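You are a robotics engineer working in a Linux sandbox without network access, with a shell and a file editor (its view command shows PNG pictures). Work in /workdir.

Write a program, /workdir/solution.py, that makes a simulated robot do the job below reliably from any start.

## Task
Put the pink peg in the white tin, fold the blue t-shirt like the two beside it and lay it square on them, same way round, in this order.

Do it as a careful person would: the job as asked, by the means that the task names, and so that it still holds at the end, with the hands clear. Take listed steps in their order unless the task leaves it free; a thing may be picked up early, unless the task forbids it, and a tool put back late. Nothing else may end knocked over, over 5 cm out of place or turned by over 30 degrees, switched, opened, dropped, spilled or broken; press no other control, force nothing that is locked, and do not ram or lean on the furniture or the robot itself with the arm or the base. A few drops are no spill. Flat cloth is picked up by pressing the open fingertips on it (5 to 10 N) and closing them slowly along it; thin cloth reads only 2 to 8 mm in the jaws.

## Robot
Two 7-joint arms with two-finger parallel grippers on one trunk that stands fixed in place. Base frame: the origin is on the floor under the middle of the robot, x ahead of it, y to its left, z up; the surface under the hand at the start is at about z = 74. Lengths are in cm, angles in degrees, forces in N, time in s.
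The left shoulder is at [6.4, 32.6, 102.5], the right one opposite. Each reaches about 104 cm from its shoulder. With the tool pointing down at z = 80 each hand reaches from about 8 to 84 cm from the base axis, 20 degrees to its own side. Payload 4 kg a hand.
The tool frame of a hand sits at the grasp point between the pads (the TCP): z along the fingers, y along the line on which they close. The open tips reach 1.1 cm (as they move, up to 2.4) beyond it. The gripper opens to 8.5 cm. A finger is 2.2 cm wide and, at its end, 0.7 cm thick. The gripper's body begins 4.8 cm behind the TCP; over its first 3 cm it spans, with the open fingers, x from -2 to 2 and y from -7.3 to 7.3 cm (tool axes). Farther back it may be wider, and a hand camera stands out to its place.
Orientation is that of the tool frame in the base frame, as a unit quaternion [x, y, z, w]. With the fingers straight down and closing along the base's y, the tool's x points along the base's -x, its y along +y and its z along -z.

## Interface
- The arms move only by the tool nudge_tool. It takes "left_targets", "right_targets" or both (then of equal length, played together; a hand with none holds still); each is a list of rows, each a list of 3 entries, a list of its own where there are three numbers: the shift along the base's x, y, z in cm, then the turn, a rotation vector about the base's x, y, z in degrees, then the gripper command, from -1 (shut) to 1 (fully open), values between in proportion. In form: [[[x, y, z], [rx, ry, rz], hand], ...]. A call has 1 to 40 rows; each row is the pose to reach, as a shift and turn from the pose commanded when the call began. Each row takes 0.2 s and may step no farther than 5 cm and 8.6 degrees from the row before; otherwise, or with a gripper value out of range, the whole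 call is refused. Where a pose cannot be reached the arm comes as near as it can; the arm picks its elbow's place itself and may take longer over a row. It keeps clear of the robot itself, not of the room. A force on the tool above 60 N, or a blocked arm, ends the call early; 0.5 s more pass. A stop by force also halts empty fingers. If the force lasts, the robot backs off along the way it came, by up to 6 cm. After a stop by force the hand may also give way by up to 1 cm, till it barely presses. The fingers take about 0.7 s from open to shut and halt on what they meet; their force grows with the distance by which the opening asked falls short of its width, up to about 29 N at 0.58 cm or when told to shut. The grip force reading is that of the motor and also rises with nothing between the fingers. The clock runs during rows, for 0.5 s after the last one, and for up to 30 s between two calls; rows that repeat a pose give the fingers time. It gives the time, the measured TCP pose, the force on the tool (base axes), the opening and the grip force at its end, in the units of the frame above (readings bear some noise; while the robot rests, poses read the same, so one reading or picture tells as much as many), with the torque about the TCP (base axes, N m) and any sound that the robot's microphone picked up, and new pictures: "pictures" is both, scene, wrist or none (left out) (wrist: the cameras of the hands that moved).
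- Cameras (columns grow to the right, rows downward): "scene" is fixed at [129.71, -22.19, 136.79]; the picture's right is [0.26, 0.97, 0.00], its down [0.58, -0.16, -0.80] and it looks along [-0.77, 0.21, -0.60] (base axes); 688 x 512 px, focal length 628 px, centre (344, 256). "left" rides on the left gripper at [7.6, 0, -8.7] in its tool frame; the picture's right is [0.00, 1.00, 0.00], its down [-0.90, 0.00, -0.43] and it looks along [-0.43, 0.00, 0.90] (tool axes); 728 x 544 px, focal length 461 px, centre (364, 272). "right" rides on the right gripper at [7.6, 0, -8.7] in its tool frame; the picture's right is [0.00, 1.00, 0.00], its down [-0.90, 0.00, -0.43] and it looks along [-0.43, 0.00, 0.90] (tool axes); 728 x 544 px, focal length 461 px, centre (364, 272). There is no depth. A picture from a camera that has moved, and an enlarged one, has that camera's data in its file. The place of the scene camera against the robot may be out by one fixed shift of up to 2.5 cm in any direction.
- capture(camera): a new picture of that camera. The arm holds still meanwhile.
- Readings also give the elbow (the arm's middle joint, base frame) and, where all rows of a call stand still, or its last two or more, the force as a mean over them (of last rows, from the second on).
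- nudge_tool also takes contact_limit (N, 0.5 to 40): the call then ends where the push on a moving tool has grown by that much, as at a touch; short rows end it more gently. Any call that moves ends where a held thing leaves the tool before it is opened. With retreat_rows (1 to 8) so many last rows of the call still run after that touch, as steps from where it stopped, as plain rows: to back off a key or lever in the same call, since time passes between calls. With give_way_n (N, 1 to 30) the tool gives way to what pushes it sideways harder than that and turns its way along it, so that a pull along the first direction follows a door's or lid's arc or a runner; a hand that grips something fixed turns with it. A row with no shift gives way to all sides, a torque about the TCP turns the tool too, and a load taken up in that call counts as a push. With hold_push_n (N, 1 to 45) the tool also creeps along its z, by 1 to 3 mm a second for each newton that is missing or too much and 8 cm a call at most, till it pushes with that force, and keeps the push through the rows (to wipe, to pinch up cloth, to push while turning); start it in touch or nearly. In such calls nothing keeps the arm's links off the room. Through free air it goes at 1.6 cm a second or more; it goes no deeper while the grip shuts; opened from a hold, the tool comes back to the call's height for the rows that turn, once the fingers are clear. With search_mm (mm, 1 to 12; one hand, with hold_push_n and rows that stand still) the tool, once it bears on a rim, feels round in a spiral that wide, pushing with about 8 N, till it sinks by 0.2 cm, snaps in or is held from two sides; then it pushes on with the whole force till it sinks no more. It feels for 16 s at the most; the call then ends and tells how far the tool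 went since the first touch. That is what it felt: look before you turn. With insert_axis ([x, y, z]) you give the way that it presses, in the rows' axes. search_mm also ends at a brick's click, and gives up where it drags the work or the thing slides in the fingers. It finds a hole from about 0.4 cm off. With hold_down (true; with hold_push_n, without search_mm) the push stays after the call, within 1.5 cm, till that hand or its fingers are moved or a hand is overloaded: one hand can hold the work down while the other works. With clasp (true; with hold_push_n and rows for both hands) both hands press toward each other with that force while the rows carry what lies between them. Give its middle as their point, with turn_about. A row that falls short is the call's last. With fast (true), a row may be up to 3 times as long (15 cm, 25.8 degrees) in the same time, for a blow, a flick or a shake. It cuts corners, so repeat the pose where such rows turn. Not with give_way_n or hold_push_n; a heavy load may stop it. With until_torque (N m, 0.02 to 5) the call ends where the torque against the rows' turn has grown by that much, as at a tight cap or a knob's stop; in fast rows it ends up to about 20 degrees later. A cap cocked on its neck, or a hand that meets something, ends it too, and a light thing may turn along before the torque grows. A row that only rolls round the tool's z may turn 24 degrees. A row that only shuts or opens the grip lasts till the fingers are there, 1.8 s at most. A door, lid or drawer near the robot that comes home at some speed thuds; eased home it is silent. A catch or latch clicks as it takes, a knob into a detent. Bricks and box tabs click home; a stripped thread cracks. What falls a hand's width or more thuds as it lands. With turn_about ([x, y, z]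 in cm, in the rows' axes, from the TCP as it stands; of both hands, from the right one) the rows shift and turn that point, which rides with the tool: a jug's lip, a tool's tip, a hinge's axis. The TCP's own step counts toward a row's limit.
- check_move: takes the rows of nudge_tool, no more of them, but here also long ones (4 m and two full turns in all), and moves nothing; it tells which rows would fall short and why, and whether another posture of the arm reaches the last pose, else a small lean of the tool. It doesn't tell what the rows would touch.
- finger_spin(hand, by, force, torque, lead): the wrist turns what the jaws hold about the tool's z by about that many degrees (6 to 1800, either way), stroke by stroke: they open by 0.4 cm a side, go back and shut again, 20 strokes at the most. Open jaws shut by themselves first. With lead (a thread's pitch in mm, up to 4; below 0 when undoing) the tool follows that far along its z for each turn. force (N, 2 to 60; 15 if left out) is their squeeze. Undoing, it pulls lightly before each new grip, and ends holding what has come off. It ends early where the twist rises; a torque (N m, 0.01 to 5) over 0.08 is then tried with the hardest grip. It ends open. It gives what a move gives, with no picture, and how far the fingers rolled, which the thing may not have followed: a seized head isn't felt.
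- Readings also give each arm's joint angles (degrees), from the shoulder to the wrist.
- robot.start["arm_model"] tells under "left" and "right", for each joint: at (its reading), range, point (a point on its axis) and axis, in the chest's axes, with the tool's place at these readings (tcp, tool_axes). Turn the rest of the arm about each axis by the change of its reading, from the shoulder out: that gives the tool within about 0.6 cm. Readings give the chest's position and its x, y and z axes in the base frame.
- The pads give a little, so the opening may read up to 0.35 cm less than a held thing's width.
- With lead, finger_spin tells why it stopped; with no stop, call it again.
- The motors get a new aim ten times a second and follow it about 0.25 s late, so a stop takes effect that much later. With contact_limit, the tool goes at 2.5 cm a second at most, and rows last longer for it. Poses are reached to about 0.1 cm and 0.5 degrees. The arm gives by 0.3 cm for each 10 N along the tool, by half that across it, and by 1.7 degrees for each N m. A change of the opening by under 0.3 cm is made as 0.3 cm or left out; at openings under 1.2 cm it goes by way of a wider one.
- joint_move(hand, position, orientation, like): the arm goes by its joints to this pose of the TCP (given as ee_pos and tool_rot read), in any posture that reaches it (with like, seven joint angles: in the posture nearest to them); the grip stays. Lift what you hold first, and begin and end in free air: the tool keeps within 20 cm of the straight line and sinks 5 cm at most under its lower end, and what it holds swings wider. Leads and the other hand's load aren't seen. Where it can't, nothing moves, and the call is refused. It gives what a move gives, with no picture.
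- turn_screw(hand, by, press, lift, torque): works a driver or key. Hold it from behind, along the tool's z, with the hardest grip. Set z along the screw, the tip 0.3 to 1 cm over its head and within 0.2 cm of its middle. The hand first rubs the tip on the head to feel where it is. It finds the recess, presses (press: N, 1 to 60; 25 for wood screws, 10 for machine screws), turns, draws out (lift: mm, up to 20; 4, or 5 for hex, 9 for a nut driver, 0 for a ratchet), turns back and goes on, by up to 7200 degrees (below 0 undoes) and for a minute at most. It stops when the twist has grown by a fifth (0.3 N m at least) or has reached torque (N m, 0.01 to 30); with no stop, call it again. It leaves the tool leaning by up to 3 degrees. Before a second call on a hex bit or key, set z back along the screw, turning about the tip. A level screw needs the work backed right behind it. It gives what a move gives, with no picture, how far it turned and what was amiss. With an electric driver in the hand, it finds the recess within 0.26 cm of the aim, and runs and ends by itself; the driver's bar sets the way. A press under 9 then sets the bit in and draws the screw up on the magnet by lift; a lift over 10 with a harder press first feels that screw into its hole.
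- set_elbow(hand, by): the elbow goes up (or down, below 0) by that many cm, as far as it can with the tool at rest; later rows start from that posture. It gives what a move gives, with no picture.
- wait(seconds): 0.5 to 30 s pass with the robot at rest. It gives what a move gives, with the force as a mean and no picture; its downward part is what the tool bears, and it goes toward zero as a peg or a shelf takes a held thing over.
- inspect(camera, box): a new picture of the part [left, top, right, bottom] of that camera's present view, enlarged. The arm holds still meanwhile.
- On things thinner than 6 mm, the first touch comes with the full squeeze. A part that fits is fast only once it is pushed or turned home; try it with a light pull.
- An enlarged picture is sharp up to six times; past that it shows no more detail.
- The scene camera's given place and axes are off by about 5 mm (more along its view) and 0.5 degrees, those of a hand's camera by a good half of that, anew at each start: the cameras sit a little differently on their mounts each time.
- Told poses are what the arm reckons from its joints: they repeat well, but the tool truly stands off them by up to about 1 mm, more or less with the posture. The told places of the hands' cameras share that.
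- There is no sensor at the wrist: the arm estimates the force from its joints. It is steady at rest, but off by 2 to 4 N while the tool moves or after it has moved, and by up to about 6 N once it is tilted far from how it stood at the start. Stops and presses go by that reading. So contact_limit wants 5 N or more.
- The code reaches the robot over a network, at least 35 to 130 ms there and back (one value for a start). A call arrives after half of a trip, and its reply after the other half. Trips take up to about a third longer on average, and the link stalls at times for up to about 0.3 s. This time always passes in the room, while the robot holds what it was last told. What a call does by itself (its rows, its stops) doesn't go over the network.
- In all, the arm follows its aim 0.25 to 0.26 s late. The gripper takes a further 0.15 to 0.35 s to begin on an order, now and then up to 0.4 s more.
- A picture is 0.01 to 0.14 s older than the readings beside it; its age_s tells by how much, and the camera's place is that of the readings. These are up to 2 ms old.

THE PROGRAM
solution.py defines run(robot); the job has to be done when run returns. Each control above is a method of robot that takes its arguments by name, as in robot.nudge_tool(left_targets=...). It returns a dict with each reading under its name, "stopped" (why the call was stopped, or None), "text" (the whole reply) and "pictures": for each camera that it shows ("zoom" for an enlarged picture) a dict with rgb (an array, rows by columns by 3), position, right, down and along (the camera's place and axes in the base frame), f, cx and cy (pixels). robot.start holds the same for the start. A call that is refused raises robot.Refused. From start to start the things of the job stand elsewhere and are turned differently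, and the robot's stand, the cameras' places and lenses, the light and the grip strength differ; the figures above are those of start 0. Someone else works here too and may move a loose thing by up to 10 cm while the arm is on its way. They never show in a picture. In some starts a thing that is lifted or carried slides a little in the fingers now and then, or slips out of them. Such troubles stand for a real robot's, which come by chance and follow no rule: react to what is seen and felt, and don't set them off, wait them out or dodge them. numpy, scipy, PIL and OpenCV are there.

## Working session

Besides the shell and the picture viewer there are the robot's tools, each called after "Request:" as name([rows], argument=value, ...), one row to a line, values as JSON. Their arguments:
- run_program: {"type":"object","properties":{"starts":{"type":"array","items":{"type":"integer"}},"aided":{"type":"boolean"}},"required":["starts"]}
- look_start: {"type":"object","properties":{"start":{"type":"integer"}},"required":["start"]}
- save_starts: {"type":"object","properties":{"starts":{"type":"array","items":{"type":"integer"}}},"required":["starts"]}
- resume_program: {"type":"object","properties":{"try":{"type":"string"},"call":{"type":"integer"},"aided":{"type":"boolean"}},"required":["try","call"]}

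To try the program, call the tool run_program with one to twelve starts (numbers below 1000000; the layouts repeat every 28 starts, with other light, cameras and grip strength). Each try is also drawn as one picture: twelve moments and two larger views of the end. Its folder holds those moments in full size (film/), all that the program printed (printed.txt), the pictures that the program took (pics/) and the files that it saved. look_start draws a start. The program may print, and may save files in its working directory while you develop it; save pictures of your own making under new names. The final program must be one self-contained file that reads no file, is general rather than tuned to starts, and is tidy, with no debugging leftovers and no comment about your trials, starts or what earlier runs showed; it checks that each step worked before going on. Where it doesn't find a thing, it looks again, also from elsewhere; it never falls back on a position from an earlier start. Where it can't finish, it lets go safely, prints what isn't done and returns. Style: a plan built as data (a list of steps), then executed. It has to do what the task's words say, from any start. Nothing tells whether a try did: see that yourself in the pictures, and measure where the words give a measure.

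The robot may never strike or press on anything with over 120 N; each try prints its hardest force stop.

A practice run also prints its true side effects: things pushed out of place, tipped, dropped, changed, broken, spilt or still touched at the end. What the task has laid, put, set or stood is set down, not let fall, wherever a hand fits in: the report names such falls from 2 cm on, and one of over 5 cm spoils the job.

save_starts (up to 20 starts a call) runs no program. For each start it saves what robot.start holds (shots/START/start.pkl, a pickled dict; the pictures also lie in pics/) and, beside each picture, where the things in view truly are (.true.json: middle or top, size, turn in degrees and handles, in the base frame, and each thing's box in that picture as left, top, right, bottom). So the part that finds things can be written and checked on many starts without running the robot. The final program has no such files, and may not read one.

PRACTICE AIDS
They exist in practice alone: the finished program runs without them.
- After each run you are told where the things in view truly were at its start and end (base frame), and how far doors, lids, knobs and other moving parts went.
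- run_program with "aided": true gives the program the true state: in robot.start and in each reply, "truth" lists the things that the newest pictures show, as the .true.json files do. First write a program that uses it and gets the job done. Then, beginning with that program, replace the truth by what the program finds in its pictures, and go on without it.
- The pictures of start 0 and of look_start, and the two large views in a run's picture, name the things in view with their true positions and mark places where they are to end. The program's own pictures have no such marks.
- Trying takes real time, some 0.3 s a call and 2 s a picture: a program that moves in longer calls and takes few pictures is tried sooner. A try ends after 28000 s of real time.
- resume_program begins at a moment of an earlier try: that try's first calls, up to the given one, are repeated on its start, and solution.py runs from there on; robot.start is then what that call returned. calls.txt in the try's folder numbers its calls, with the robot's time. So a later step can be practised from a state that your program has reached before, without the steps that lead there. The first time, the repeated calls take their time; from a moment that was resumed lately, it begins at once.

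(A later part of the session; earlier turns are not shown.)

```bash
cd /workdir && cat src/p1_base.py
```

```text
"""Puts the pink peg in the white tin, folds the blue t-shirt and lays it on the pile.

Lengths are in cm and angles in degrees, in the robot's base frame. A heading is an
angle about the vertical, from x toward y. A lean is a horizontal vector: its length
is the tool's tilt, its direction the way the fingers point.
"""
from collections import namedtuple

import cv2
import numpy as np
from scipy.spatial.transform import Rotation

HANDS = ('left', 'right')
SIDE = {'left': 1, 'right': -1}
SHOULDER = {'left': np.array([6.4, 32.6, 102.5]), 'right': np.array([6.4, -32.6, 102.5])}
UPPER_ARM, FOREARM = 42.1, 31.4
WRIST_TO_TIP = 33.25
TCP_TO_TIP = 2.3
TIP_TO_CAMERA = np.array([7.6, 0.0, -11.0])
CAMERA_PITCH = 25.5
OPEN = 8.5
UPRIGHT = np.zeros(2)
HOME_POSTURE = [-38, 20, -52, 86, 20, 70, -20]

TABLE = 74.0
TABLE_TINT = (-0.19, -0.14)
OVERHEAD = 56.0
TABLE_VIEWS = [(52, 28), (46, -6), (62, -28), (64, 8), (42, 38), (42, -32), (66, 38)]
RIGHT_HAND_LIMIT = 10.0
CARRY_HEIGHT = 8.0
PEG_LENGTH, PEG_HEIGHT = 7.4, 1.5
TIN_SIZE, TIN_HEIGHT, TIN_FLOOR = (13.0, 9.0), 3.0, 0.4
PILE_HEIGHT = 4.2

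SHIRT_LENGTH, FOLDED_WIDTH = 43.3, 18.1
HEM_TO_CUFF, CUFF_TO_COLLAR, SLEEVE_REACH = 30.6, 11.2, 8.7
FOLD_TO_HEM, FOLD_TO_SLEEVE = 25.0, 34.5
BALL_SIZE, PRINT_SIZE = 8.0, 12.5
HEM_INSET, CORNER_INSET = 1.3, 1.6
LAY_HEADING = 100.0
HALF_FOLD_ARC, HALF_FOLD_SHORT = 0.33, 0.4
SHOULDER_SPREAD = {'left': 0.2, 'right': 0.6}
DRAWN_IN = 1.5
TOUCH_DOWN = 12.0
SLIDE_LAG = 1.25
CLOTH_PUSH = 7
TOLERANCE, COLLAR_TOLERANCE = 2.5, 2.0


class Setback(Exception):
    """A step did not work out."""


# ---------------------------------------------------------------- geometry

Pose = namedtuple('Pose', 'tip heading lean opening', defaults=(UPRIGHT, None))
Box = namedtuple('Box', 'centre heading length width')
Corner = namedtuple('Corner', 'point before after')
Grip = namedtuple('Grip', 'xy heading lean opening', defaults=(UPRIGHT, 3.5))


def unit(heading):
    return np.array([np.cos(np.radians(heading)), np.sin(np.radians(heading))])


def heading_of(vector):
    return float(np.degrees(np.arctan2(vector[1], vector[0])))


def wrap(angle, period=360.0, about=0.0):
    """The equivalent of an angle that lies nearest to `about`."""
    return (angle - about + period / 2) % period - period / 2 + about


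def distance(a, b):
    return float(np.linalg.norm(np.asarray(a) - b))


def blend(start, end, share):
    return start + share * (end - start)


def arc(count):
    """Points along a half circle: the share of the way across, and of the height."""
    angles = np.linspace(0, np.pi, count + 1)[1:]
    return list(zip((1 - np.cos(angles)) / 2, np.sin(angles)))


def above(xy, height):
    return np.array([xy[0], xy[1], TABLE + height])


def attitude(heading, lean):
    """The tool's rotation: fingers down, the camera toward `heading`, the jaws closing across it."""
    tilt = Rotation.from_rotvec([lean[1], -lean[0], 0.0], degrees=True)
    return tilt * Rotation.from_euler('xz', [180.0, heading], degrees=True)


def reach(hand, tip, heading, lean=UPRIGHT, opening=None, level=False):
    """The pose at `tip` with the least extra lean that the arm needs to get there.

    With `level`, a lean that keeps both fingertips at one height is preferred.
    """
    steps = np.arange(-70.0, 70.1, 1.0)
    ahead, across = (grid.ravel() for grid in np.meshgrid(steps, steps))
    leans = lean + np.outer(ahead, unit(heading)) + np.outer(across, unit(heading + 90))
    tilt = np.radians(np.linalg.norm(leans, axis=1))
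    fingers = np.c_[np.radians(leans) * np.sinc(tilt / np.pi)[:, None], -np.cos(tilt)]
    wrist = tip - WRIST_TO_TIP * fingers - SHOULDER[hand]
    span = np.linalg.norm(wrist, axis=1)
    droop = np.arccos(np.clip((span ** 2 + FOREARM ** 2 - UPPER_ARM ** 2) / (2 * span * FOREARM), -1, 1))
    slope = np.arcsin(wrist[:, 2] / span) - droop
    outward = wrist[:, :2] / np.linalg.norm(wrist[:, :2], axis=1)[:, None]
    forearm = np.c_[outward * np.cos(slope)[:, None], np.sin(slope)]
    bend = np.degrees(np.arccos(np.clip((forearm * fingers).sum(axis=1), -1, 1)))
    inward_bend = np.degrees(slope - np.arctan2(fingers[:, 2], (fingers[:, :2] * outward).sum(axis=1)))
    excess = (np.maximum(span - (71.0 if level else 70.0), 0) + np.maximum(27.0 - span, 0)
              + np.maximum(bend - 108.0, 0) / 4 + np.maximum(13.0 - wrap(inward_bend), 0) / 4)
    cost = np.hypot(ahead, across * (3.0 if level else 1.0)) + 100 * excess
    return Pose(np.asarray(tip, float), heading, leans[np.argmin(cost)], opening)


def upright_margin(hand, xy):
    """How far within the reach of an upright tool a point on the table lies."""
    return 70.0 - distance(above(xy, WRIST_TO_TIP), SHOULDER[hand])


class Frame:
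    """Axes on the table: u runs along `heading`, v to the right of it."""

    def __init__(self, origin, heading):
        self.origin, self.heading = np.asarray(origin, float), heading
        self.axes = np.array([unit(heading), unit(heading - 90)])

    def xy(self, u, v):
        return self.origin + np.array([u, v]) @ self.axes

    def uv(self, points):
        return ((np.asarray(points) - self.origin) @ self.axes.T).T

    def along(self, line):
        """The frame whose u runs along a line, given by its slope and offset in this one."""
        return Frame(self.xy(0, line[1]), self.heading - np.degrees(np.arctan(line[0])))


def bounding_box(points):
    """The smallest rectangle round the points, its heading along its longer side."""
    centre, (a, b), angle = cv2.minAreaRect(np.asarray(points, np.float32))
    return Box(np.array(centre), wrap(angle + (0 if a >= b else 90), 180), max(a, b), min(a, b))


def frame_of(box):
    return Frame(box.centre, box.heading)


def outline_of(box):
    corners = ((1, 1), (1, -1), (-1, -1), (-1, 1))
    return np.array([frame_of(box).xy(u * box.length / 2, v * box.width / 2) for u, v in corners])


def fit_line(u, v):
    """Slope and offset of the line that most of the points follow."""
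    if len(u) < 10:
        raise Setback('an edge of the t-shirt is not where it should be')
    keep = np.ones(len(u), bool)
    for _ in range(4):
        line = np.polyfit(u[keep], v[keep], 1)
        error = np.abs(v - np.polyval(line, u))
        keep = error <= max(0.2, 2 * np.median(error))
    return line


# ---------------------------------------------------------------- pictures

class View:
    """A picture from a hand camera, sorted by colour."""

    def __init__(self, picture, offset, opening):
        self.axes = np.array([picture['right'], picture['down'], picture['along']], float)
        self.position = picture['position'] + offset @ self.axes[:2]
        self.focal, self.middle = picture['f'], np.array([picture['cx'], picture['cy']])
        self.seen = self._clear_of_fingers(picture['rgb'].shape[:2], opening)

        tone = np.log(cv2.GaussianBlur(picture['rgb'].astype(np.float32), (0, 0), 0.9) + 4)
        red, blue = tone[..., 0] - tone[..., 1], tone[..., 2] - tone[..., 1]
        plain = (np.abs(red) < 0.4) & (np.abs(blue) < 0.35)
        greenish = self.seen & plain & (red < -0.05) & (red + blue < -0.15)
        if greenish.mean() > 0.03:
            red = red - np.median(red[greenish]) + TABLE_TINT[0]
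            blue = blue - np.median(blue[greenish]) + TABLE_TINT[1]
        green = red + blue < sum(TABLE_TINT) + 0.15
        self.colours = {
            'blue': (blue - red > 0.4) & (blue > 0.16) & (red < 0),
            'pink': (red > 0.22) & (blue > 0.04),
            'red': (red > 0.4) & (blue < 0.04) & (blue > -0.4),
            'table': plain & green & (red < -0.03),
            'white': plain & ~green,
        }

    @staticmethod
    def _clear_of_fingers(shape, opening):
        rows, columns = np.indices(shape)
        aside, below = np.abs(columns - shape[1] / 2), rows - shape[0] / 2 - 32 - 0.36 * opening ** 2
        inner = 20.0 * opening - 24 + 0.5 * np.maximum(below - 85, 0)
        outer = 20.0 * opening + 50 + 0.9 * below + 1.5 * np.maximum(below - 110, 0)
        return ~((below > 0) & (aside > inner) & (aside < outer))

    def on_plane(self, pixels, height):
        rays = np.c_[(pixels - self.middle) / self.focal, np.ones(len(pixels))] @ self.axes
        return self.position[:2] + rays[:, :2] * ((TABLE + height - self.position[2]) / rays[:, 2:])

    def shows(self, colour, points, height=0.0):
        """For each point, whether the picture shows that colour there."""
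        local = (np.c_[points, np.full(len(points), TABLE + height)] - self.position) @ self.axes.T
        column, row = np.rint(self.middle + self.focal * local[:, :2] / local[:, 2:]).astype(int).T
        inside = (row >= 0) & (row < self.seen.shape[0]) & (column >= 0) & (column < self.seen.shape[1])
        return inside & (self.colours[colour] & self.seen)[row * inside, column * inside]

    def middle_of(self, colour):
        """The middle of all that shows in a colour, whole or not; None if there is little of it."""
        mask = cv2.erode((self.colours[colour] & self.seen).astype(np.uint8), np.ones((5, 5)))
        return self.on_plane(np.c_[columns, rows], 1.0).mean(axis=0) if len(rows) > 60 else None

    def patches(self, colour, height, speck=3, join=3):
        """Outlines (anticlockwise) of the patches of a colour that are wholly in view, largest first."""
        mask = (self.colours[colour] & self.seen).astype(np.uint8)
        mask = cv2.morphologyEx(mask, cv2.MORPH_OPEN, np.ones((speck, speck)))
        mask = cv2.morphologyEx(mask, cv2.MORPH_CLOSE, np.ones((join, join)))
        inner = cv2.erode(self.seen.astype(np.uint8), np.ones((3, 3)), borderValue=0)
        contours = cv2.findContours(mask, cv2.RETR_EXTERNAL, cv2.CHAIN_APPROX_NONE)[0]
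        whole = [c[:, 0] for c in contours if len(c) > 20 and inner[c[:, 0, 1], c[:, 0, 0]].mean() > 0.98]
        return sorted((self.on_plane(c, height) for c in whole), key=area, reverse=True)


def area(outline):
    return cv2.contourArea(outline.astype(np.float32))


def centroid(outline):
    moments = cv2.moments(outline.astype(np.float32))
    return np.array([moments['m10'], moments['m01']]) / moments['m00']


def find_peg(view):
    for outline in view.patches('pink', 0.8 * PEG_HEIGHT, join=7):
        box = bounding_box(outline)
        if 3.0 < box.length < 1.4 * PEG_LENGTH and 0.8 < box.width < 4.0 and area(outline) > 3:
            return box
    return None


def peg_centroid(view):
    peg = find_peg(view)
    outlines = view.patches('pink', 0.8 * PEG_HEIGHT, join=7)
    return peg and min((centroid(cv2.convexHull(outline.astype(np.float32))) for outline in outlines),
                       key=lambda middle: distance(middle, peg.centre))


def find_tin(view):
    for outline in view.patches('white', TIN_HEIGHT, speck=9, join=5):
        box = bounding_box(outline)
        if (np.abs(np.subtract(box[2:], TIN_SIZE)) < 1.8).all() and area(outline) > 0.7 * box.length * box.width:
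            return box
    return None


def find_pile(view):
    """The top shirt of the pile, its heading toward the collar: the print lies nearer the fold."""
    for outline in view.patches('red', PILE_HEIGHT - 0.4):
        box = bounding_box(outline)
        if 17 < box.length < 30 and 14 < box.width < 24 and area(outline) > 0.8 * box.length * box.width:
            frame = frame_of(box)
            spots = np.array([frame.xy(u, v) for u in np.arange(-9, 9.1, 0.5) for v in np.arange(-3, 3.1, 0.5)])
            printed = spots[~view.shows('red', spots, PILE_HEIGHT)]
            backward = len(printed) > 0 and frame.uv(printed)[0].mean() > 0
            return box._replace(heading=wrap(box.heading + 180 * backward))
    return None


def find_shirt(view):
    """The outline of the blue t-shirt."""
    outlines = view.patches('blue', 0.4, join=5)
    return outlines[0] if outlines and area(outlines[0]) > 150 else None


def corners_of(outline):
    """The corners of an outline and the turn at each of them, positive where it bulges."""
    corners = cv2.approxPolyDP(outline.astype(np.float32), 0.6, True)[:, 0].astype(float)
    edges = np.roll(corners, -1, axis=0) - corners
    headings = np.array([heading_of(edge) for edge in edges])
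    return corners, wrap(headings - np.roll(headings, 1))


def sharp_corner(outline, corner):
    """Where the straight edges on both sides of a corner meet, and their headings away from it."""
    outline = np.roll(outline, -np.argmin(np.linalg.norm(outline - corner, axis=1)), axis=0)
    edges = []
    for points in (outline[::-1], outline):
        away = np.linalg.norm(points - corner, axis=1)
        points = points[np.argmax(away > 1.2):max(np.argmax(away > 5.0), 3)]
        middle = points.mean(axis=0)
        direction = np.linalg.svd(points - middle)[2][0]
        edges.append((middle, direction * np.sign(direction @ (middle - corner))))
    (a, before), (b, after) = edges
    point = a + before * np.linalg.lstsq(np.c_[before, -after], b - a, rcond=None)[0][0]
    return Corner(point if distance(point, corner) < 1.2 else corner, heading_of(before), heading_of(after))


def free_side(outline):
    """The hem corner and the sleeve tip of a side of the shirt that lies free, or None.

    Going anticlockwise, such a side shows the hem corner, the side seam, the hollow of the
    armpit, and the two corners of the cuff, of which the second is the sleeve tip.
    """
    corners, turns = corners_of(outline)
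    count, found = len(corners), []
    sharp = [i for i in range(count) if turns[i] > 42]
    for n, first in enumerate(sharp):
        hem, tip = sharp[n - 1], sharp[(n + 1) % len(sharp)]
        between = [(hem + k) % count for k in range(1, (first - hem) % count)]
        if not between:
            continue
        cuff = distance(corners[first], corners[tip])
        seam = max(distance(corners[hem], corners[i]) for i in between)
        if 4 < cuff < 13 and 12 < seam < 30 and turns[between].sum() < -35:
            found.append((abs(cuff - 10) + abs(turns[hem] - 90) / 10 - seam / 5, hem, tip))
    if not found:
        return None
    _, hem, tip = min(found)
    return sharp_corner(outline, corners[hem]), sharp_corner(outline, corners[tip])


def still_there(view, colour, outline, height, xy):
    """Whether a close look shows a thing round the point `xy` as its outline has it."""
    steps = np.arange(-7, 7.1, 0.5)
    spots = xy + np.array([(a, b) for a in steps for b in steps])
    depth = np.array([cv2.pointPolygonTest(outline.astype(np.float32), tuple(spot), True) for spot in spots])
    bare = view.shows('table', spots[depth > 1.2], height).sum()
    covered = view.shows(colour, spots[depth < -3.0], height).sum() if colour else 0
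    return bare + covered < 20


def find_table_edge(view):
    """The x of the table's near edge."""
    xs = np.arange(15.0, 60.0, 0.5)
    edges = []
    for y in view.position[1] + np.arange(-14.0, 14.1, 2.0):
        green = view.shows('table', np.c_[xs, np.full(len(xs), y)])
        runs = np.convolve(green, np.ones(4), 'valid') == 4
        if runs.any():
            edges.append(xs[np.argmax(runs)])
    return float(np.percentile(edges, 25)) if len(edges) > 4 else None


def find_free_spot(view):
    """The most open place on the table that lies well within the reach of both hands."""
    xs, ys = np.arange(20, 80, 0.5), np.arange(-40, 40, 0.5)
    spots = np.stack(np.meshgrid(xs, ys, indexing='ij'), axis=-1).reshape(-1, 2)
    free = (view.shows('table', spots) | view.shows('pink', spots)).reshape(len(xs), len(ys))
    free = cv2.medianBlur(np.pad(free, 1).astype(np.uint8), 3)
    room = 0.5 * cv2.distanceTransform(free, cv2.DIST_L2, 5)[1:-1, 1:-1].ravel()
    usable = [i for i in np.flatnonzero((room > 4.5) & (spots[:, 1] < RIGHT_HAND_LIMIT - 2))
              if min(upright_margin(hand, spots[i]) for hand in HANDS) > 0.5]
    if not usable:
        return None
    return spots[max(usable, key=lambda i: min(room[i], 7.5) - 0.03 * abs(spots[i, 1] + 4))]


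# ---------------------------------------------------------------- arms

class Arms:
    """Moves the fingertips of both hands and takes their pictures."""

    def __init__(self, robot):
        self.robot, self.reading = robot, robot.start
        self.opening = {hand: min(self.width(hand), OPEN) for hand in HANDS}
        self.heading = dict.fromkeys(HANDS, 0.0)
        self.camera_offset = {}
        self.trail = []

    def width(self, hand):
        return self.reading[f'{hand}_gripper_width']

    def holds(self, hand):
        return self.opening[hand] == 0 and self.width(hand) > 0.05

    def pose(self, hand):
        rotation = Rotation.from_quat(self.reading[f'{hand}_tool_rot'])
        fingers = rotation.apply([0, 0, 1])
        lean = np.degrees(np.arccos(min(-fingers[2], 1.0))) * unit(heading_of(fingers))
        heading = -heading_of((attitude(0, lean).inv() * rotation).apply([1, 0, 0]))
        return Pose(self.reading[f'{hand}_ee_pos'] + TCP_TO_TIP * fingers,
                    wrap(heading, about=self.heading[hand]), lean, self.opening[hand])

    def shifted(self, hand, shift):
        now = self.pose(hand)
        return reach(hand, now.tip + shift, now.heading, now.lean, level=True)

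    def move(self, waypoints, step=4.5, rest=0, may_stop=False, **options):
        """Goes through the waypoints, each a pose by hand, both hands in step.

        Returns whether the move was stopped early, which is a setback unless `may_stop`.
        """
        hands = list(waypoints[0])
        rows = [{hand: self.pose(hand) for hand in hands}]
        for waypoint in waypoints:
            rows += self._rows_between(rows[-1], waypoint, step)
        rows += rows[-1:] * rest
        for first in range(0, len(rows) - 1, 40):
            batch = rows[first + 1:first + 41]
            targets = {f'{hand}_targets': [self._row(rows[first][hand], row[hand]) for row in batch]
                       for hand in hands}
            self.reading = self.robot.nudge_tool(**targets, **options)
            stopped = self.reading['stopped']
            if stopped:
                gaps = [sum(distance(row[hand].tip, self.pose(hand).tip) for hand in hands) for row in batch]
                batch = batch[:np.argmin(gaps) + 1]
            self.trail += [{**{hand: self.pose(hand) for hand in HANDS}, **row} for row in batch]
            for hand, pose in batch[-1].items():
                self.opening[hand], self.heading[hand] = pose.opening, pose.heading
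            if stopped and not may_stop:
                raise Setback(stopped)
            if stopped:
                return True
        return False

    @staticmethod
    def _rows_between(source, goal, step):
        ends = {hand: (a, goal[hand] if goal[hand].opening is not None else goal[hand]._replace(opening=a.opening))
                for hand, a in source.items()}
        count = max(max(distance(a.tip, b.tip) / step, np.hypot(b.heading - a.heading, distance(a.lean, b.lean)) / 7.0)
                    for a, b in ends.values())
        return [{hand: Pose(*(blend(p, q, share) for p, q in zip(a, b))) for hand, (a, b) in ends.items()}
                for share in np.linspace(0, 1, int(count) + 2)[1:]]

    @staticmethod
    def _row(source, goal):
        before, after = attitude(source.heading, source.lean), attitude(goal.heading, goal.lean)
        shift = goal.tip - source.tip - after.apply([0, 0, TCP_TO_TIP]) + before.apply([0, 0, TCP_TO_TIP])
        turn = (after * before.inv()).as_rotvec(degrees=True)
        return [shift.tolist(), turn.tolist(), float(np.clip(2 * goal.opening / OPEN - 1, -1, 1))]

    def grip(self, hands, opening, **options):
        self.move([{hand: self.pose(hand)._replace(opening=opening) for hand in hands}], **options)
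        self.trail = self.trail[-1:]

    def rise(self, hands, by, **options):
        self.move([{hand: self.shifted(hand, (0, 0, by)) for hand in hands}], **options)

    def press(self, hands, rest):
        """Creeps down, for the time of `rest` rows, till the fingertips push on what lies under them."""
        self.move([{hand: self.pose(hand) for hand in hands}], rest=rest, hold_push_n=CLOTH_PUSH)

    def lower_to_touch(self, hand, goal):
        """Goes down to the goal and tells whether something was met on the way."""
        return self.move([{hand: goal}], step=1.0, may_stop=True, contact_limit=6)

    def let_go(self):
        """Takes what is held back the way it came, releases it there and lifts the hands clear."""
        if self.trail and any(self.holds(hand) for hand in HANDS):
            self.move(self.trail[::-1], may_stop=True, contact_limit=20)
        self.move([{hand: self.pose(hand)._replace(opening=min(self.width(hand) + 3, OPEN)) for hand in HANDS}],
                  may_stop=True)
        low = [hand for hand in HANDS if self.pose(hand).tip[2] < TABLE + 15]
        if low:
            self.rise(low, 12, may_stop=True)

    def go_home(self, hand):
        """Swings the arm round, by its joints, to work with the camera on the far side."""
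        self.reading = self.robot.joint_move(hand=hand, position=[52, 30 * SIDE[hand], 112],
                                             orientation=attitude(0, (20, 0)).as_quat().tolist(), like=HOME_POSTURE)
        self.heading[hand] = 0.0

    def travel(self, goals, **options):
        """Takes hands through free air to their goals; a hand without one stands aside."""
        aside = {hand: Pose(above((48, 34 * SIDE[hand]), 26), 0.0, 15 * unit(0)) for hand in HANDS}
        self.move([{**aside, **goals}], **options)

    def approach(self, goals):
        """Takes hands to their goals by way of the home posture, since a shoulder may turn over while looking."""
        for hand in goals:
            self.go_home(hand)
        self.travel(goals, rest=1)

    def picture(self, hand):
        picture = self.robot.capture(camera=hand)['pictures'][hand]
        return View(picture, self.camera_offset.get(hand, np.zeros(2)), self.width(hand))

    def look(self, hand, xy, heading=0.0, height=OVERHEAD, opening=OPEN):
        """Looks straight down on a point of the table."""
        lean = CAMERA_PITCH * unit(heading)
        tip = above(xy, height) - attitude(heading, lean).apply(TIP_TO_CAMERA)
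        self.travel({hand: Pose(tip, heading, lean, opening)}, rest=2)
        return self.picture(hand)

    def calibrate(self, hand, finder, xy):
        """Measures a camera's offset: a thing seems to shift when the hand turns above it."""
        views = [self.look(hand, xy, heading) for heading in (40 * SIDE[hand], -50 * SIDE[hand])]
        first, second = (finder(view) for view in views)
        if first is not None and second is not None:
            change = (views[0].axes - views[1].axes)[:2, :2].T
            offset = np.linalg.solve(change, second - first)
            if np.linalg.norm(offset) < 1.6:
                self.camera_offset[hand] = offset
```

```bash
cd /workdir && cat src/p2_peg.py src/p4_plan.py; diff src_039/p3_cloth.py src/p3_cloth.py
```

```text
# ---------------------------------------------------------------- finding things

class Job:
    """The arms, and what has been found out about the things on the table."""

    def __init__(self, robot):
        self.arms = Arms(robot)
        self.view = self.table_edge = self.peg = self.tin = self.pile = None
        self.shirt = self.frame = self.hem_width = self.hem_to_fold = None
        self.misses = []

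    def look_at(self, xy):
        """Looks down on a point with the hand of that side."""
        self.view = self.arms.look('left' if xy[1] > 2 else 'right', within_sight(xy))
        return self.view

    def locate(self, name, finder, near, colour=None):
        """Finds a thing: where it is expected, where some of its colour shows, then all over the table."""
        for xy in [near] + sorted(TABLE_VIEWS, key=lambda xy: distance(xy, near)):
            found = finder(self.look_at(xy))
            glimpse = None if found is not None or colour is None else self.view.middle_of(colour)
            if glimpse is not None:
                found = finder(self.look_at(glimpse - (9, 0)))
            if found is not None:
                return found
        raise Setback(f'{name} was not found')

    def locate_peg(self, near=(52, 28)):
        self.peg = self.locate('the pink peg', find_peg, near, 'pink')

    def locate_tin(self, near=(60, -28)):
        self.tin = self.locate('the white tin', find_tin, near)

    def locate_pile(self, near=(48, -28)):
        self.pile = self.locate('the pile', find_pile, near, 'red')

    def locate_shirt(self, near=(50, 10)):
        self.shirt = self.locate('the blue t-shirt', find_shirt, near, 'blue')


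def within_sight(xy):
    return np.clip(xy, (41, -42), (68, 44))


def survey(job):
    for hand in HANDS:
        job.arms.go_home(hand)
    job.locate_tin()
    job.table_edge = job.locate("the table's edge", find_table_edge, (46, -6))
    job.locate_peg()


# ---------------------------------------------------------------- the peg

def peg_within_reach(job):
    return job.peg.centre[1] < RIGHT_HAND_LIMIT and upright_margin('right', job.peg.centre) > -8


def peg_passed(job):
    job.locate_peg(job.peg.centre)
    return peg_within_reach(job)


def peg_in_tin(job):
    job.locate_peg(job.peg.centre)
    job.tin = find_tin(job.view) or job.tin
    u, v = frame_of(job.tin).uv(job.peg.centre)
    return abs(u) < job.tin.length / 2 - 1.5 and abs(v) < job.tin.width / 2 - 1.2


def pick_peg(job, hand):
    """Takes the peg by its sides and returns the fingertips' height above its underside."""
    arms = job.arms
    if hand not in arms.camera_offset:
        arms.calibrate(hand, peg_centroid, within_sight(job.peg.centre))
    heading = wrap(job.peg.heading, 180, heading_of(job.peg.centre - SHOULDER[hand][:2]) / 2)
    arms.approach({hand: reach(hand, above(job.peg.centre, 10), heading, opening=OPEN, level=True)})
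    view = arms.picture(hand)
    peg = find_peg(view)
    if peg is None or distance(peg.centre, job.peg.centre) > 2.5 or abs(wrap(peg.heading - heading, 180)) > 15:
        raise Setback('the peg is not where it was seen')
    frame = Frame(peg.centre, wrap(peg.heading, 180, heading))

    def cloth_share(along):
        jaws = [frame.xy(along + u, v) for u in np.linspace(-1.4, 1.4, 8) for v in (-2.8, -2.2, -1.6, 1.6, 2.2, 2.8)]
        return view.shows('blue', np.array(jaws), 0.4).mean()

    slack = max(peg.length / 2 - 1.2, 0)
    along = min(np.linspace(-slack, slack, 11), key=lambda a: cloth_share(a) + 0.02 * abs(a))
    clearance = 0.9 if cloth_share(along) > 0.2 else 0.35

    def pose(height):
        return reach(hand, above(frame.xy(along, 0), height), frame.heading, opening=4.4, level=True)

    arms.move([{hand: pose(6)}], rest=1)
    if arms.lower_to_touch(hand, pose(clearance)):
        arms.rise([hand], clearance + 0.2)
    arms.grip([hand], 0)
    if not 0.7 < arms.width(hand) < 3.0:
        raise Setback('the fingers did not close on the peg')
    arms.rise([hand], CARRY_HEIGHT, step=3)
    return clearance


def hold_peg_over(job, hand, xy, heading):
    job.arms.move([{hand: reach(hand, above(xy, CARRY_HEIGHT), heading, level=True)}], rest=1)
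    if not job.arms.holds(hand):
        raise Setback('the peg slipped out of the fingers')


def set_peg_down(job, hand, height):
    arms = job.arms
    xy = arms.pose(hand).tip[:2]
    arms.rise([hand], height + 3.5 - CARRY_HEIGHT, rest=1)
    arms.lower_to_touch(hand, arms.shifted(hand, (0, 0, TABLE + height - arms.pose(hand).tip[2])))
    if arms.pose(hand).tip[2] > TABLE + height + 1.8:
        raise Setback('something is in the way of the peg')
    arms.grip([hand], arms.width(hand) + 1.5)
    arms.rise([hand], 10)
    job.peg = job.peg._replace(centre=xy)


def pass_peg(job):
    """The left hand sets the peg down where the right hand, on the tin's side, can take it."""
    if peg_within_reach(job):
        return
    spot = job.locate('a free place on the table', find_free_spot, (46, -6))
    height = pick_peg(job, 'left')
    hold_peg_over(job, 'left', spot, -15)
    set_peg_down(job, 'left', height)


def put_peg_in_tin(job):
    if not peg_within_reach(job):
        return pass_peg(job)
    arms = job.arms
    height = pick_peg(job, 'right')
    for camera_height in (26, 40, OVERHEAD):
        tin = find_tin(arms.look('right', job.tin.centre - (6, 0), height=camera_height, opening=0))
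        if tin is None:
            continue
        job.tin = tin
        hold_peg_over(job, 'right', tin.centre, wrap(tin.heading, 180, 75))
        if still_there(arms.picture('right'), None, outline_of(tin), TIN_HEIGHT, tin.centre):
            return set_peg_down(job, 'right', height + TIN_FLOOR)
    raise Setback('the white tin is not where it was seen')


# ---------------------------------------------------------------- the plan

Step = namedtuple('Step', 'goal act check tries')

PLAN = [
    Step('find the tin and the peg', survey, lambda job: job.peg is not None, 2),
    Step('bring the peg within reach of the right hand', pass_peg, peg_passed, 5),
    Step('put the pink peg in the white tin', put_peg_in_tin, peg_in_tin, 6),
    Step('spread the t-shirt and fold its first side', spread_and_fold_first_side, first_side_folded, 5),
    Step('fold the second side', fold_second_side, second_side_folded, 4),
    Step('fold the t-shirt in half', fold_in_half, folded_in_half, 4),
    Step('lay the t-shirt on the pile', lay_on_pile, lies_on_pile, 4),
    Step('square it up with the pile, its collar in the middle', square_up, lies_square, 2),
]


def attempt(job, action):
    """Runs an action or a check; after a setback, lets go safely and returns False."""
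    try:
        return action(job)
    except (Setback, ValueError, job.arms.robot.Refused) as setback:
        print(f'Setback: {setback}')
        job.arms.let_go()
        return False


def carry_out(job, step):
    job.misses = []
    for _ in range(step.tries):
        attempt(job, step.act)
        if attempt(job, step.check):
            return True
    return False


def run(robot):
    job = Job(robot)
    for number, step in enumerate(PLAN):
        if not carry_out(job, step):
            print('Not done: ' + '; '.join(left.goal for left in PLAN[number:]))
            return
    print('Done: the peg is in the tin and the folded t-shirt lies on the pile.')
6c6
<     A hand that has missed before takes a wider bite, farther from the edge.
---
>     A hand that has missed takes a wider bite, farther from the edge, while the other one holds on.
8,13c8
<     arms, points, poses = job.arms, {}, {}
<     for hand, grip in grips.items():
<         deeper = 0.5 * job.misses.count(hand)
<         points[hand] = grip.xy + deeper * unit(heading_of(centroid(job.shirt) - grip.xy))
<         poses[hand] = reach(hand, above(points[hand], thickness), grip.heading, grip.lean,
<                             min(grip.opening + 2 * deeper, OPEN), level=True)
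---
>     arms = job.arms
15,20c10,11
<     def raised(height):
<         lifted = {}
<         for hand, pose in poses.items():
<             slant = 1.1 * np.radians(pose.lean)
<             lifted[hand] = pose._replace(tip=pose.tip + np.r_[slant, height + np.linalg.norm(slant)])
<         return lifted
---
>     def point(hand):
>         return grips[hand].xy + 0.5 * job.misses.count(hand) * unit(heading_of(centroid(job.shirt) - grips[hand].xy))
22,23c13,21
<     arms.approach(raised(9))
<     if not all(still_there(arms.picture(hand), 'blue', job.shirt, 0.4, points[hand]) for hand in HANDS):
---
>     def over(hand, height):
>         _, heading, lean, opening = grips[hand]
>         pose = reach(hand, above(point(hand), thickness), heading, lean,
>                      min(opening + job.misses.count(hand), OPEN), level=True)
>         slant = 1.1 * np.radians(pose.lean)
>         return pose._replace(tip=pose.tip + np.r_[slant, height + np.linalg.norm(slant)])
> 
>     arms.approach({hand: over(hand, 9) for hand in HANDS})
>     if not all(still_there(arms.picture(hand), 'blue', job.shirt, 0.4, point(hand)) for hand in HANDS):
25,29c23,30
<     arms.move([raised(3), raised(0.3)])
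<     arms.press(HANDS, rest=10)
<     arms.grip(HANDS, 0, hold_push_n=CLOTH_PUSH)
<     empty = [hand for hand in HANDS if arms.width(hand) < least]
<     if empty:
---
>     empty = HANDS
>     for _ in range(2):
>         arms.move([{hand: over(hand, height) for hand in empty} for height in (3, 0.3)])
>         arms.press(empty, rest=10)
>         arms.grip(empty, 0, hold_push_n=CLOTH_PUSH)
>         empty = [hand for hand in empty if arms.width(hand) < least]
>         if not empty:
>             return {hand: point(hand) for hand in HANDS}
31,32c32,34
<         raise Setback('a pinch took too little cloth')
<     return points
---
>         arms.grip(empty, 2.5)
>         arms.rise(empty, 3)
>     raise Setback('a pinch took too little cloth')
```

```bash
cd /workdir && python dev/sm.py 040; python dev/meas.py cand.py 040; cat dev/st.py | head -40
```

```text
# 240 {FORCE={c3=left}}
   c1 [0.29, 0.47] z76.8 hem [-3.1 23.1] tip [29.2 34. ] top 41.7 line 104.5 
   c2 [0.21, 0.25] z76.9 width [18.4 18.7] head 103.6 v -9.4 9.6 u -3.3 41.3 
   c3 [0.47, 0.21] forced miss ['left'] z79.0 width [18.7 18.9] head 101.4 v -9.5 10.0 u -1.3 20.4 
   bites 6.6 5.3 held [[2.0, 7.3], [2.0, -7.7]] c4 [0.61, 0.68] z81.5 edges [ 0.2 -0.4 0.8 2.7] 
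   ! 135 c5 STOP stopped in row 2 (right hand): the held thing left the tool; the commanded pose is now the measured one 
   !! c5 SETBACK Setback('stopped in row 2 (right hand): the held thing left the tool; the commanded pose is now the measured one')
   z81.7 edges [ 0. -0.5 1.2 1. ] 
   TRUE centre [-1.3, 0.1] neck [8.6, 0.5] corners [[-10.9, -8.9], [-9.5, 9.7], [10.1, 8.1], [7.6, -10.2]] zc 79.4
# 241 {FORCE={c3=left}}
   c1 [0.32, 0.27] z76.7 hem [-0.4 25.6] tip [31.9 34. ] top 42.9 line 102.7 
   c2 [0.36, 0.23] z76.9 width [18.1 17.6] head 102.9 v -9.3 9.2 u -2.0 42.6 
   c3 [0.4, 0.36] forced miss ['left'] z78.0 width [17.9 18.2] head 104.1 v -9.1 9.4 u -3.0 20.2 
   bites 8.0 8.0 held [[0.7, 6.5], [0.7, -6.5]] c4 [0.63, 0.67] z81.3 edges [0.1 0.9 0.5 1. ] 
   z81.3 edges [0.1 1. 0.5 1.1] 
   TRUE centre [-0.8, -0.2] neck [9.7, -0.6] corners [[-10.8, -8.7], [-9.6, 9.8], [10.3, 7.4], [9.7, -9.4]] zc 79.3
# 242 {FORCE={c3=left}}
   c1 [0.36, 0.36] z76.7 hem [-1.6 24.7] tip [30.7 33.9] top 42.2 line 102.5 
   c2 [0.29, 0.29] z77.0 width [18. 18.3] head 102.1 v -9.4 9.3 u -2.3 42.2 
   c3 [0.6, 0.36] forced miss ['left'] z79.8 width [17.4 18.8] head 105.6 v -9.6 9.9 u -2.6 20.4 
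   bites 6.3 8.0 held [[1.0, 6.7], [1.0, -6.2]] c4 [0.65, 0.75] z81.4 edges [-0.5 1. 0.7 1.4] 
   z81.4 edges [-0.5 1. 0.6 1.4] 
   TRUE centre [-0.4, 0.0] neck [10.0, 0.2] corners [[-9.5, -9.3], [-9.3, 10.0], [11.2, 8.0], [9.7, -9.2]] zc 79.4
# 243 {FORCE={c3=right}}
   c1 [0.28, 0.37] z76.9 hem [-4. 23.3] tip [27.7 35.1] top 41.4 line 105.5 
   c2 [0.28, 0.31] z77.3 width [17.7 19.7] head 103.5 v -9.7 9.9 u -3.8 41.0 
   c3 [0.43, 0.4] forced miss ['right'] z78.0 width [17.9 18.9] head 106.2 v -9.5 10.0 u -1.5 19.9 
   bites 8.0 5.8 held [[1.4, 6.5], [1.4, -7.2]] c4 [0.81, 0.81] z81.2 edges [0.2 0.1 1. 1.9] 
   z81.2 edges [0.3 0. 0.9 1.9] 
   TRUE centre [-1.4, 0.3] neck [8.7, -0.7] corners [[-10.8, -8.9], [-9.8, 10.7], [9.2, 9.0], [7.2, -10.1]] zc 79.3
# 244 {FORCE={c4=left}}
   c1 [0.37, 0.37] z76.8 hem [-2.7 24.3] tip [29.6 35.4] top 42.1 line 103.7 
   c2 [0.22, 0.22] z77.3 width [18.5 19. ] head 103.0 v -9.9 9.7 u -3.3 41.7 
   c3 [0.41, 0.3] z77.9 width [17.9 19.1] head 105.3 v -9.8 10.0 u -1.7 20.1 
   bites 8.0 6.1 held [[1.2, 6.4], [1.2, -7.0]] c4 [0.67, 0.78] forced miss ['left'] z81.3 edges [-0.1 -0.1 0.7 1. ] 
   z81.3 edges [-0.2 -0. 0.7 1. ] 
   TRUE centre [-1.0, 0.2] neck [9.0, 0.8] corners [[-10.1, 9.5], [9.0, 9.2], [9.0, -8.3], [-9.4, -9.7]] zc 79.3
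# 245 {FORCE={c4=left}}
   c1 [0.53, 0.35] z76.6 hem [-1.8 24.5] tip [30.3 33.9] top 41.7 line 101.7 
   c2 [0.25, 0.25] z76.7 width [18.2 18.2] head 100.5 v -9.2 9.3 u -2.2 41.8 
   c3 [0.4, 0.35] z78.7 width [17.8 18.7] head 101.2 v -9.4 9.8 u -2.1 19.9 
   bites 5.1 8.0 held [[1.2, 7.3], [1.2, -6.4]] c4 [0.53, 0.75] forced miss ['left'] z81.1 edges [-0.1 1.7 1.4 0.7] 
   z81.1 edges [-0.1 1.6 1.4 0.7] 
   TRUE centre [-0.4, -0.4] neck [11.0, -0.8] corners [[-10.6, -9.2], [-9.2, 9.4], [11.5, 7.6], [9.6, -10.2]] zc 79.3
# 246 {FORCE={c4=right}}
   c1 [0.41, 0.41] z76.7 hem [-3.7 23. ] tip [28. 35.2] top 42.0 line 106.4 
   c2 [0.35, 0.35] z76.7 width [18.3 19.6] head 103.8 v -9.8 10.2 u -3.4 41.6 
   c3 [0.27, 0.41] z78.4 width [18. 19.] head 104.3 v -9.8 11.0 u -1.6 20.2 
   bites 8.0 5.9 held [[1.2, 6.5], [1.2, -7.2]] c4 [0.89, 0.68] forced miss ['right'] z81.6 edges [-0.1 -0. -0.9 3.1] 
   slide [-6. 2.3] [ 0. -2.3] z81.8 edges [-0.3 -0.3 0.2 1.6] 
   TRUE centre [-1.3, 0.5] neck [7.4, -1.1] corners [[-10.5, -7.7], [-9.7, 10.2], [9.2, 8.5], [10.2, -6.4]] zc 79.4
# 247 {FORCE={c4=right}}
   c1 [0.36, 0.53] z76.7 hem [-2.7 23.8] tip [28.7 34.4] top 42.1 line 104.1 
   c2 [0.4, 0.24] z76.6 width [17.8 18.9] head 102.4 v -9.7 9.9 u -2.9 41.8 
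   c3 [0.4, 0.36] z77.8 width [18.7 19.2] head 103.6 v -9.7 9.8 u -1.2 20.5 
   bites 8.0 6.9 held [[1.9, 6.9], [1.9, -7.2]] c4 [0.72, 0.84] forced miss ['right'] z81.5 edges [ 0.1 -0.6 0.6 1. ] 
   z81.5 edges [ 0.1 -0.6 0.6 1. ] 
   TRUE centre [-1.2, -0.1] neck [8.7, -0.2] corners [[-10.5, -9.3], [-10.0, 9.6], [8.7, 8.1], [8.1, -9.2]] zc 79.4
# 248 {FORCE={c1=left}}
   c1 [0.32, 0.32] forced miss ['left'] z77.3 hem [-1.2 24.1] tip [30.5 33.4] top 42.6 line 105.7 
   c2 [0.24, 0.32] z77.6 width [17.8 18.2] head 104.8 v -9.3 9.2 u -2.0 42.7 
   c3 [0.64, 0.2] z78.0 width [17.7 18.2] head 105.0 v -9.2 9.5 u -2.0 20.1 
   bites 5.9 8.0 held [[1.3, 7.0], [1.3, -6.3]] c4 [0.56, 0.72] z81.5 edges [0.2 0.6 0.4 2. ] 
   z81.5 edges [0.2 0.5 0.4 2. ] 
   TRUE centre [-1.0, 0.5] neck [9.3, 0.8] corners [[-10.9, -7.5], [-8.8, 10.9], [9.6, 8.4], [7.8, -9.3]] zc 79.3
# 249 {FORCE={c1=right}}
   c1 [0.36, 0.23] forced miss ['right'] z77.0 hem [-7.1 19.5] tip [22.4 35.3] top 39.2 line 107.5 
   c1 [0.36, 0.31] z77.1 hem [-0.4 22.1] tip [26.8 33.5] top 41.9 line 107.6 
   c2 [0.31, 0.23] z77.7 width [17.5 19.7] head 104.1 v -10.0 10.5 u -2.3 41.7 
   !! k3 CHECK FAILED k3
   c3 [0.36, 0.39] z79.0 width [21.5 20.8] head 103.1 v -11.1 10.7 u -2.3 19.1 
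   !! c3 SETBACK Setback('the shoulders of the t-shirt do not lie flat')
   !! k3 CHECK FAILED k3
   z79.0 width [21.2 21. ] head 101.7 v -10.9 10.8 u -2.8 18.7 
   !! c3 SETBACK Setback('the shoulders of the t-shirt do not lie flat')
   !! k3 CHECK FAILED k3
   z79.0 width [21.2 21. ] head 101.6 v -10.9 10.8 u -2.8 18.7 
   !! c3 SETBACK Setback('the shoulders of the t-shirt do not lie flat')
   !! k3 CHECK FAILED k3
   z79.0 width [21.2 21. ] head 101.6 v -10.9 10.8 u -2.9 18.7 
   TRUE centre [3.7, -31.7] neck [3.6, -23.0] corners [[-7.0, -39.2], [-2.5, -19.6], [15.0, -24.3], [12.5, -41.1]] zc 75.4
# 250 {FORCE={c2=left}}
   c1 [0.37, 0.37] z76.6 hem [-3.2 22.8] tip [28.2 35. ] top 42.2 line 104.4 
   c2 [0.22, 0.3] forced miss ['left'] z76.9 width [16.7 17.6] head 100.2 v -8.9 9.0 u -2.7 42.4 
   c3 [0.37, 0.37] z78.8 width [17.2 17.5] head 102.3 v -9.2 9.0 u -1.3 20.6 
   bites 8.0 5.1 held [[1.8, 6.1], [1.8, -7.0]] c4 [0.63, 0.67] z81.7 edges [ 1.7 -0.7 0. 1.8] 
   !! k5 CHECK FAILED k5
   z81.7 edges [ 1.7 -0.7 0.1 1.8] 
   !! k5 CHECK FAILED k5
   z81.7 edges [ 1.7 -0.7 0. 1.8] 
   TRUE centre [-2.1, 0.4] neck [7.5, -1.5] corners [[-12.1, -6.5], [-9.0, 10.3], [9.2, 8.0], [8.7, -8.6]] zc 79.4
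# 251 {FORCE={c2=right}}
   c1 [0.37, 0.28] z76.8 hem [-0.4 26.4] tip [32.4 34.5] top 43.0 line 101.5 
   c2 [0.23, 0.32] forced miss ['right'] z76.8 width [15.8 17.4] head 101.6 v -8.7 8.7 u -2.1 42.7 
   c3 [0.64, 0.32] z78.1 width [17.2 18.1] head 102.1 v -9.4 9.2 u -2.2 20.1 
   bites 8.0 8.0 held [[1.9, 6.1], [1.9, -6.1]] c4 [0.69, 0.64] z81.6 edges [ 0.7 -0.9 -0.1 0.3] 
   z81.6 edges [ 0.7 -0.9 -0.1 0.3] 
   TRUE centre [-1.9, 0.0] neck [8.3, 0.2] corners [[-10.3, 8.8], [8.4, 7.7], [8.7, -8.5], [-11.0, -8.5]] zc 79.4
040 240  size 21.1 x 19.4 (pile 21.7 x 17.6) edges [ 0.  -0.5  1.2  1. ] rot 2 out [0.2 0.2] collar 1.2 286 true 0.7
040 241  size 22.3 x 18.7 (pile 21.6 x 17.8) edges [0.1 1.  0.5 1.1] rot 3 out [0.2 0.5] collar 0.1 284 true -0.4
040 242  size 22.0 x 19.5 (pile 21.7 x 17.8) edges [-0.5  1.   0.6  1.4] rot 3 out [0.2 0.2] collar 0.7 315 true 0.2
040 243  size 21.4 x 19.6 (pile 21.3 x 17.6) edges [0.3 0.  0.9 1.9] rot 5 out [0.3 0.8] collar -0.6 297 true -1.0
040 244  size 21.3 x 19.2 (pile 21.6 x 17.6) edges [-0.2 -0.   0.7  1. ] rot -1 out [0.2 0.6] collar -0.2 296 true 0.7
040 245  size 22.7 x 18.7 (pile 21.6 x 17.7) edges [-0.1  1.6  1.4  0.7] rot 4 out [0.2 0.3] collar 0.3 297 true -0.3
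040 246  size 20.9 x 19.5 (pile 21.5 x 17.7) edges [-0.3 -0.3  0.2  1.6] rot -0 out [0.2 0.3] collar 0.8 256 true -1.5
040 247  size 20.9 x 19.2 (pile 21.4 x 17.6) edges [ 0.1 -0.6  0.6  1. ] rot 1 out [0.2 0.3] collar 0.3 285 true 0.0
040 248  size 21.5 x 18.5 (pile 21.6 x 17.8) edges [0.2 0.5 0.4 2. ] rot 6 out [0.4 0.9] collar 0.8 314 true 0.2
040 249  size 20.1 x 19.4 (pile 22.0 x 18.1) edges [ -4.8   3.5  32.5 -29.6] rot 10 out [0.2 0.8] collar -6.6 6 true 8.7
040 250  size 22.9 x 18.5 (pile 21.9 x 17.8) edges [ 1.8 -0.7  0.   1.8] rot 8 out [0.2 0.5] collar nan 90 true -1.8
040 251  size 21.7 x 18.0 (pile 21.9 x 17.9) edges [ 0.7 -0.9 -0.1  0.3] rot 1 out [0.2 0.1] collar -0.2 313 true 0.2
import sys,glob,pickle; sys.path.insert(0,'/workdir/dev')
from lib0 import *
# st.py run [stages 1234] [starts] : zoomed ortho of the check picture after each cloth step
run=sys.argv[1]; stages=(sys.argv[2] if len(sys.argv)>2 else '1234'); only=sys.argv[3:]
rows=[]; res=float(__import__('os').environ.get('RES',.13))
for R in sorted(glob.glob(f'/workdir/runs/{run}_start*'),key=lambda r:int(r.split('start')[1])):
    if only and R.split('start')[1] not in only: continue
    row=[]; ok=False
    for st in stages:
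        fs=sorted(glob.glob(R+f'/*_k{st}_*.pkl')); fs=(sorted(glob.glob(R+'/[01]*_k5_*.pkl')) or fs)[-1:] if st=='4' else fs[-1:]
        hx,hy={'1':(20,25),'2':(13,25),'3':(13,15),'4':(16,14)}[st]
        if len(stages)>1: hx=20 if '1' in stages else 16
        if not fs: row.append(np.zeros((int(2*hx/res),int(2*hy/res),3),np.uint8)); continue
        P=pickle.load(open(fs[0],'rb')); z={'1':74.4,'2':74.6,'3':75,'4':79}[st]; ok=True
        o=ortho(P,z).astype(int); m=(o[...,2]>o[...,0]*1.5+5)&(o[...,2]>o[...,1]*1.2)
        m=cv2.morphologyEx(m.astype(np.uint8),cv2.MORPH_OPEN,np.ones((7,7)))
        r,c=np.nonzero(m); cx,cy=(round(30+(r.min()+r.max())/16),round(-50+(c.min()+c.max())/16)) if len(r) else (60,0)
        kw=dict(x=(cx-hx,cx+hx),y=(cy-hy,cy+hy),res=res)
        im=ortho(P,z,**kw); im=np.clip(im*(190/np.percentile(im,90)),0,255).astype(np.uint8)[::-1,::-1].copy()
        cv2.putText(im,R.split('start')[-1],(5,20),0,.6,(0,0,0),2); row.append(im[:int(2*hx/res),:int(2*hy/res)])
    if ok: rows.append(np.hstack(row))
n=min(len(rows),max(1,1650//rows[0].shape[1]))
while len(rows)%n: rows.append(np.zeros_like(rows[0]))
cv2.imwrite('/workdir/view/a.png',np.vstack([np.hstack(rows[i:i+n]) for i in range(0,len(rows),n)])[...,::-1])/workdir/cand.py:1008: RuntimeWarning: Mean of empty slice.
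  ball, lettering = printed[up < BALL_SIZE].mean(axis=0), printed[(up >= BALL_SIZE) & (up < PRINT_SIZE)].mean(axis=0)
numpy/_core/_methods.py:136: RuntimeWarning: invalid value encountered in divide
  ret = um.true_divide(
```

```bash
cd /workdir && RES=.1 python dev/st.py 040 4 && cp view/a.png view/b.png && python dev/st.py 040 123 249 250 251 248
```

```text
(no output)
```

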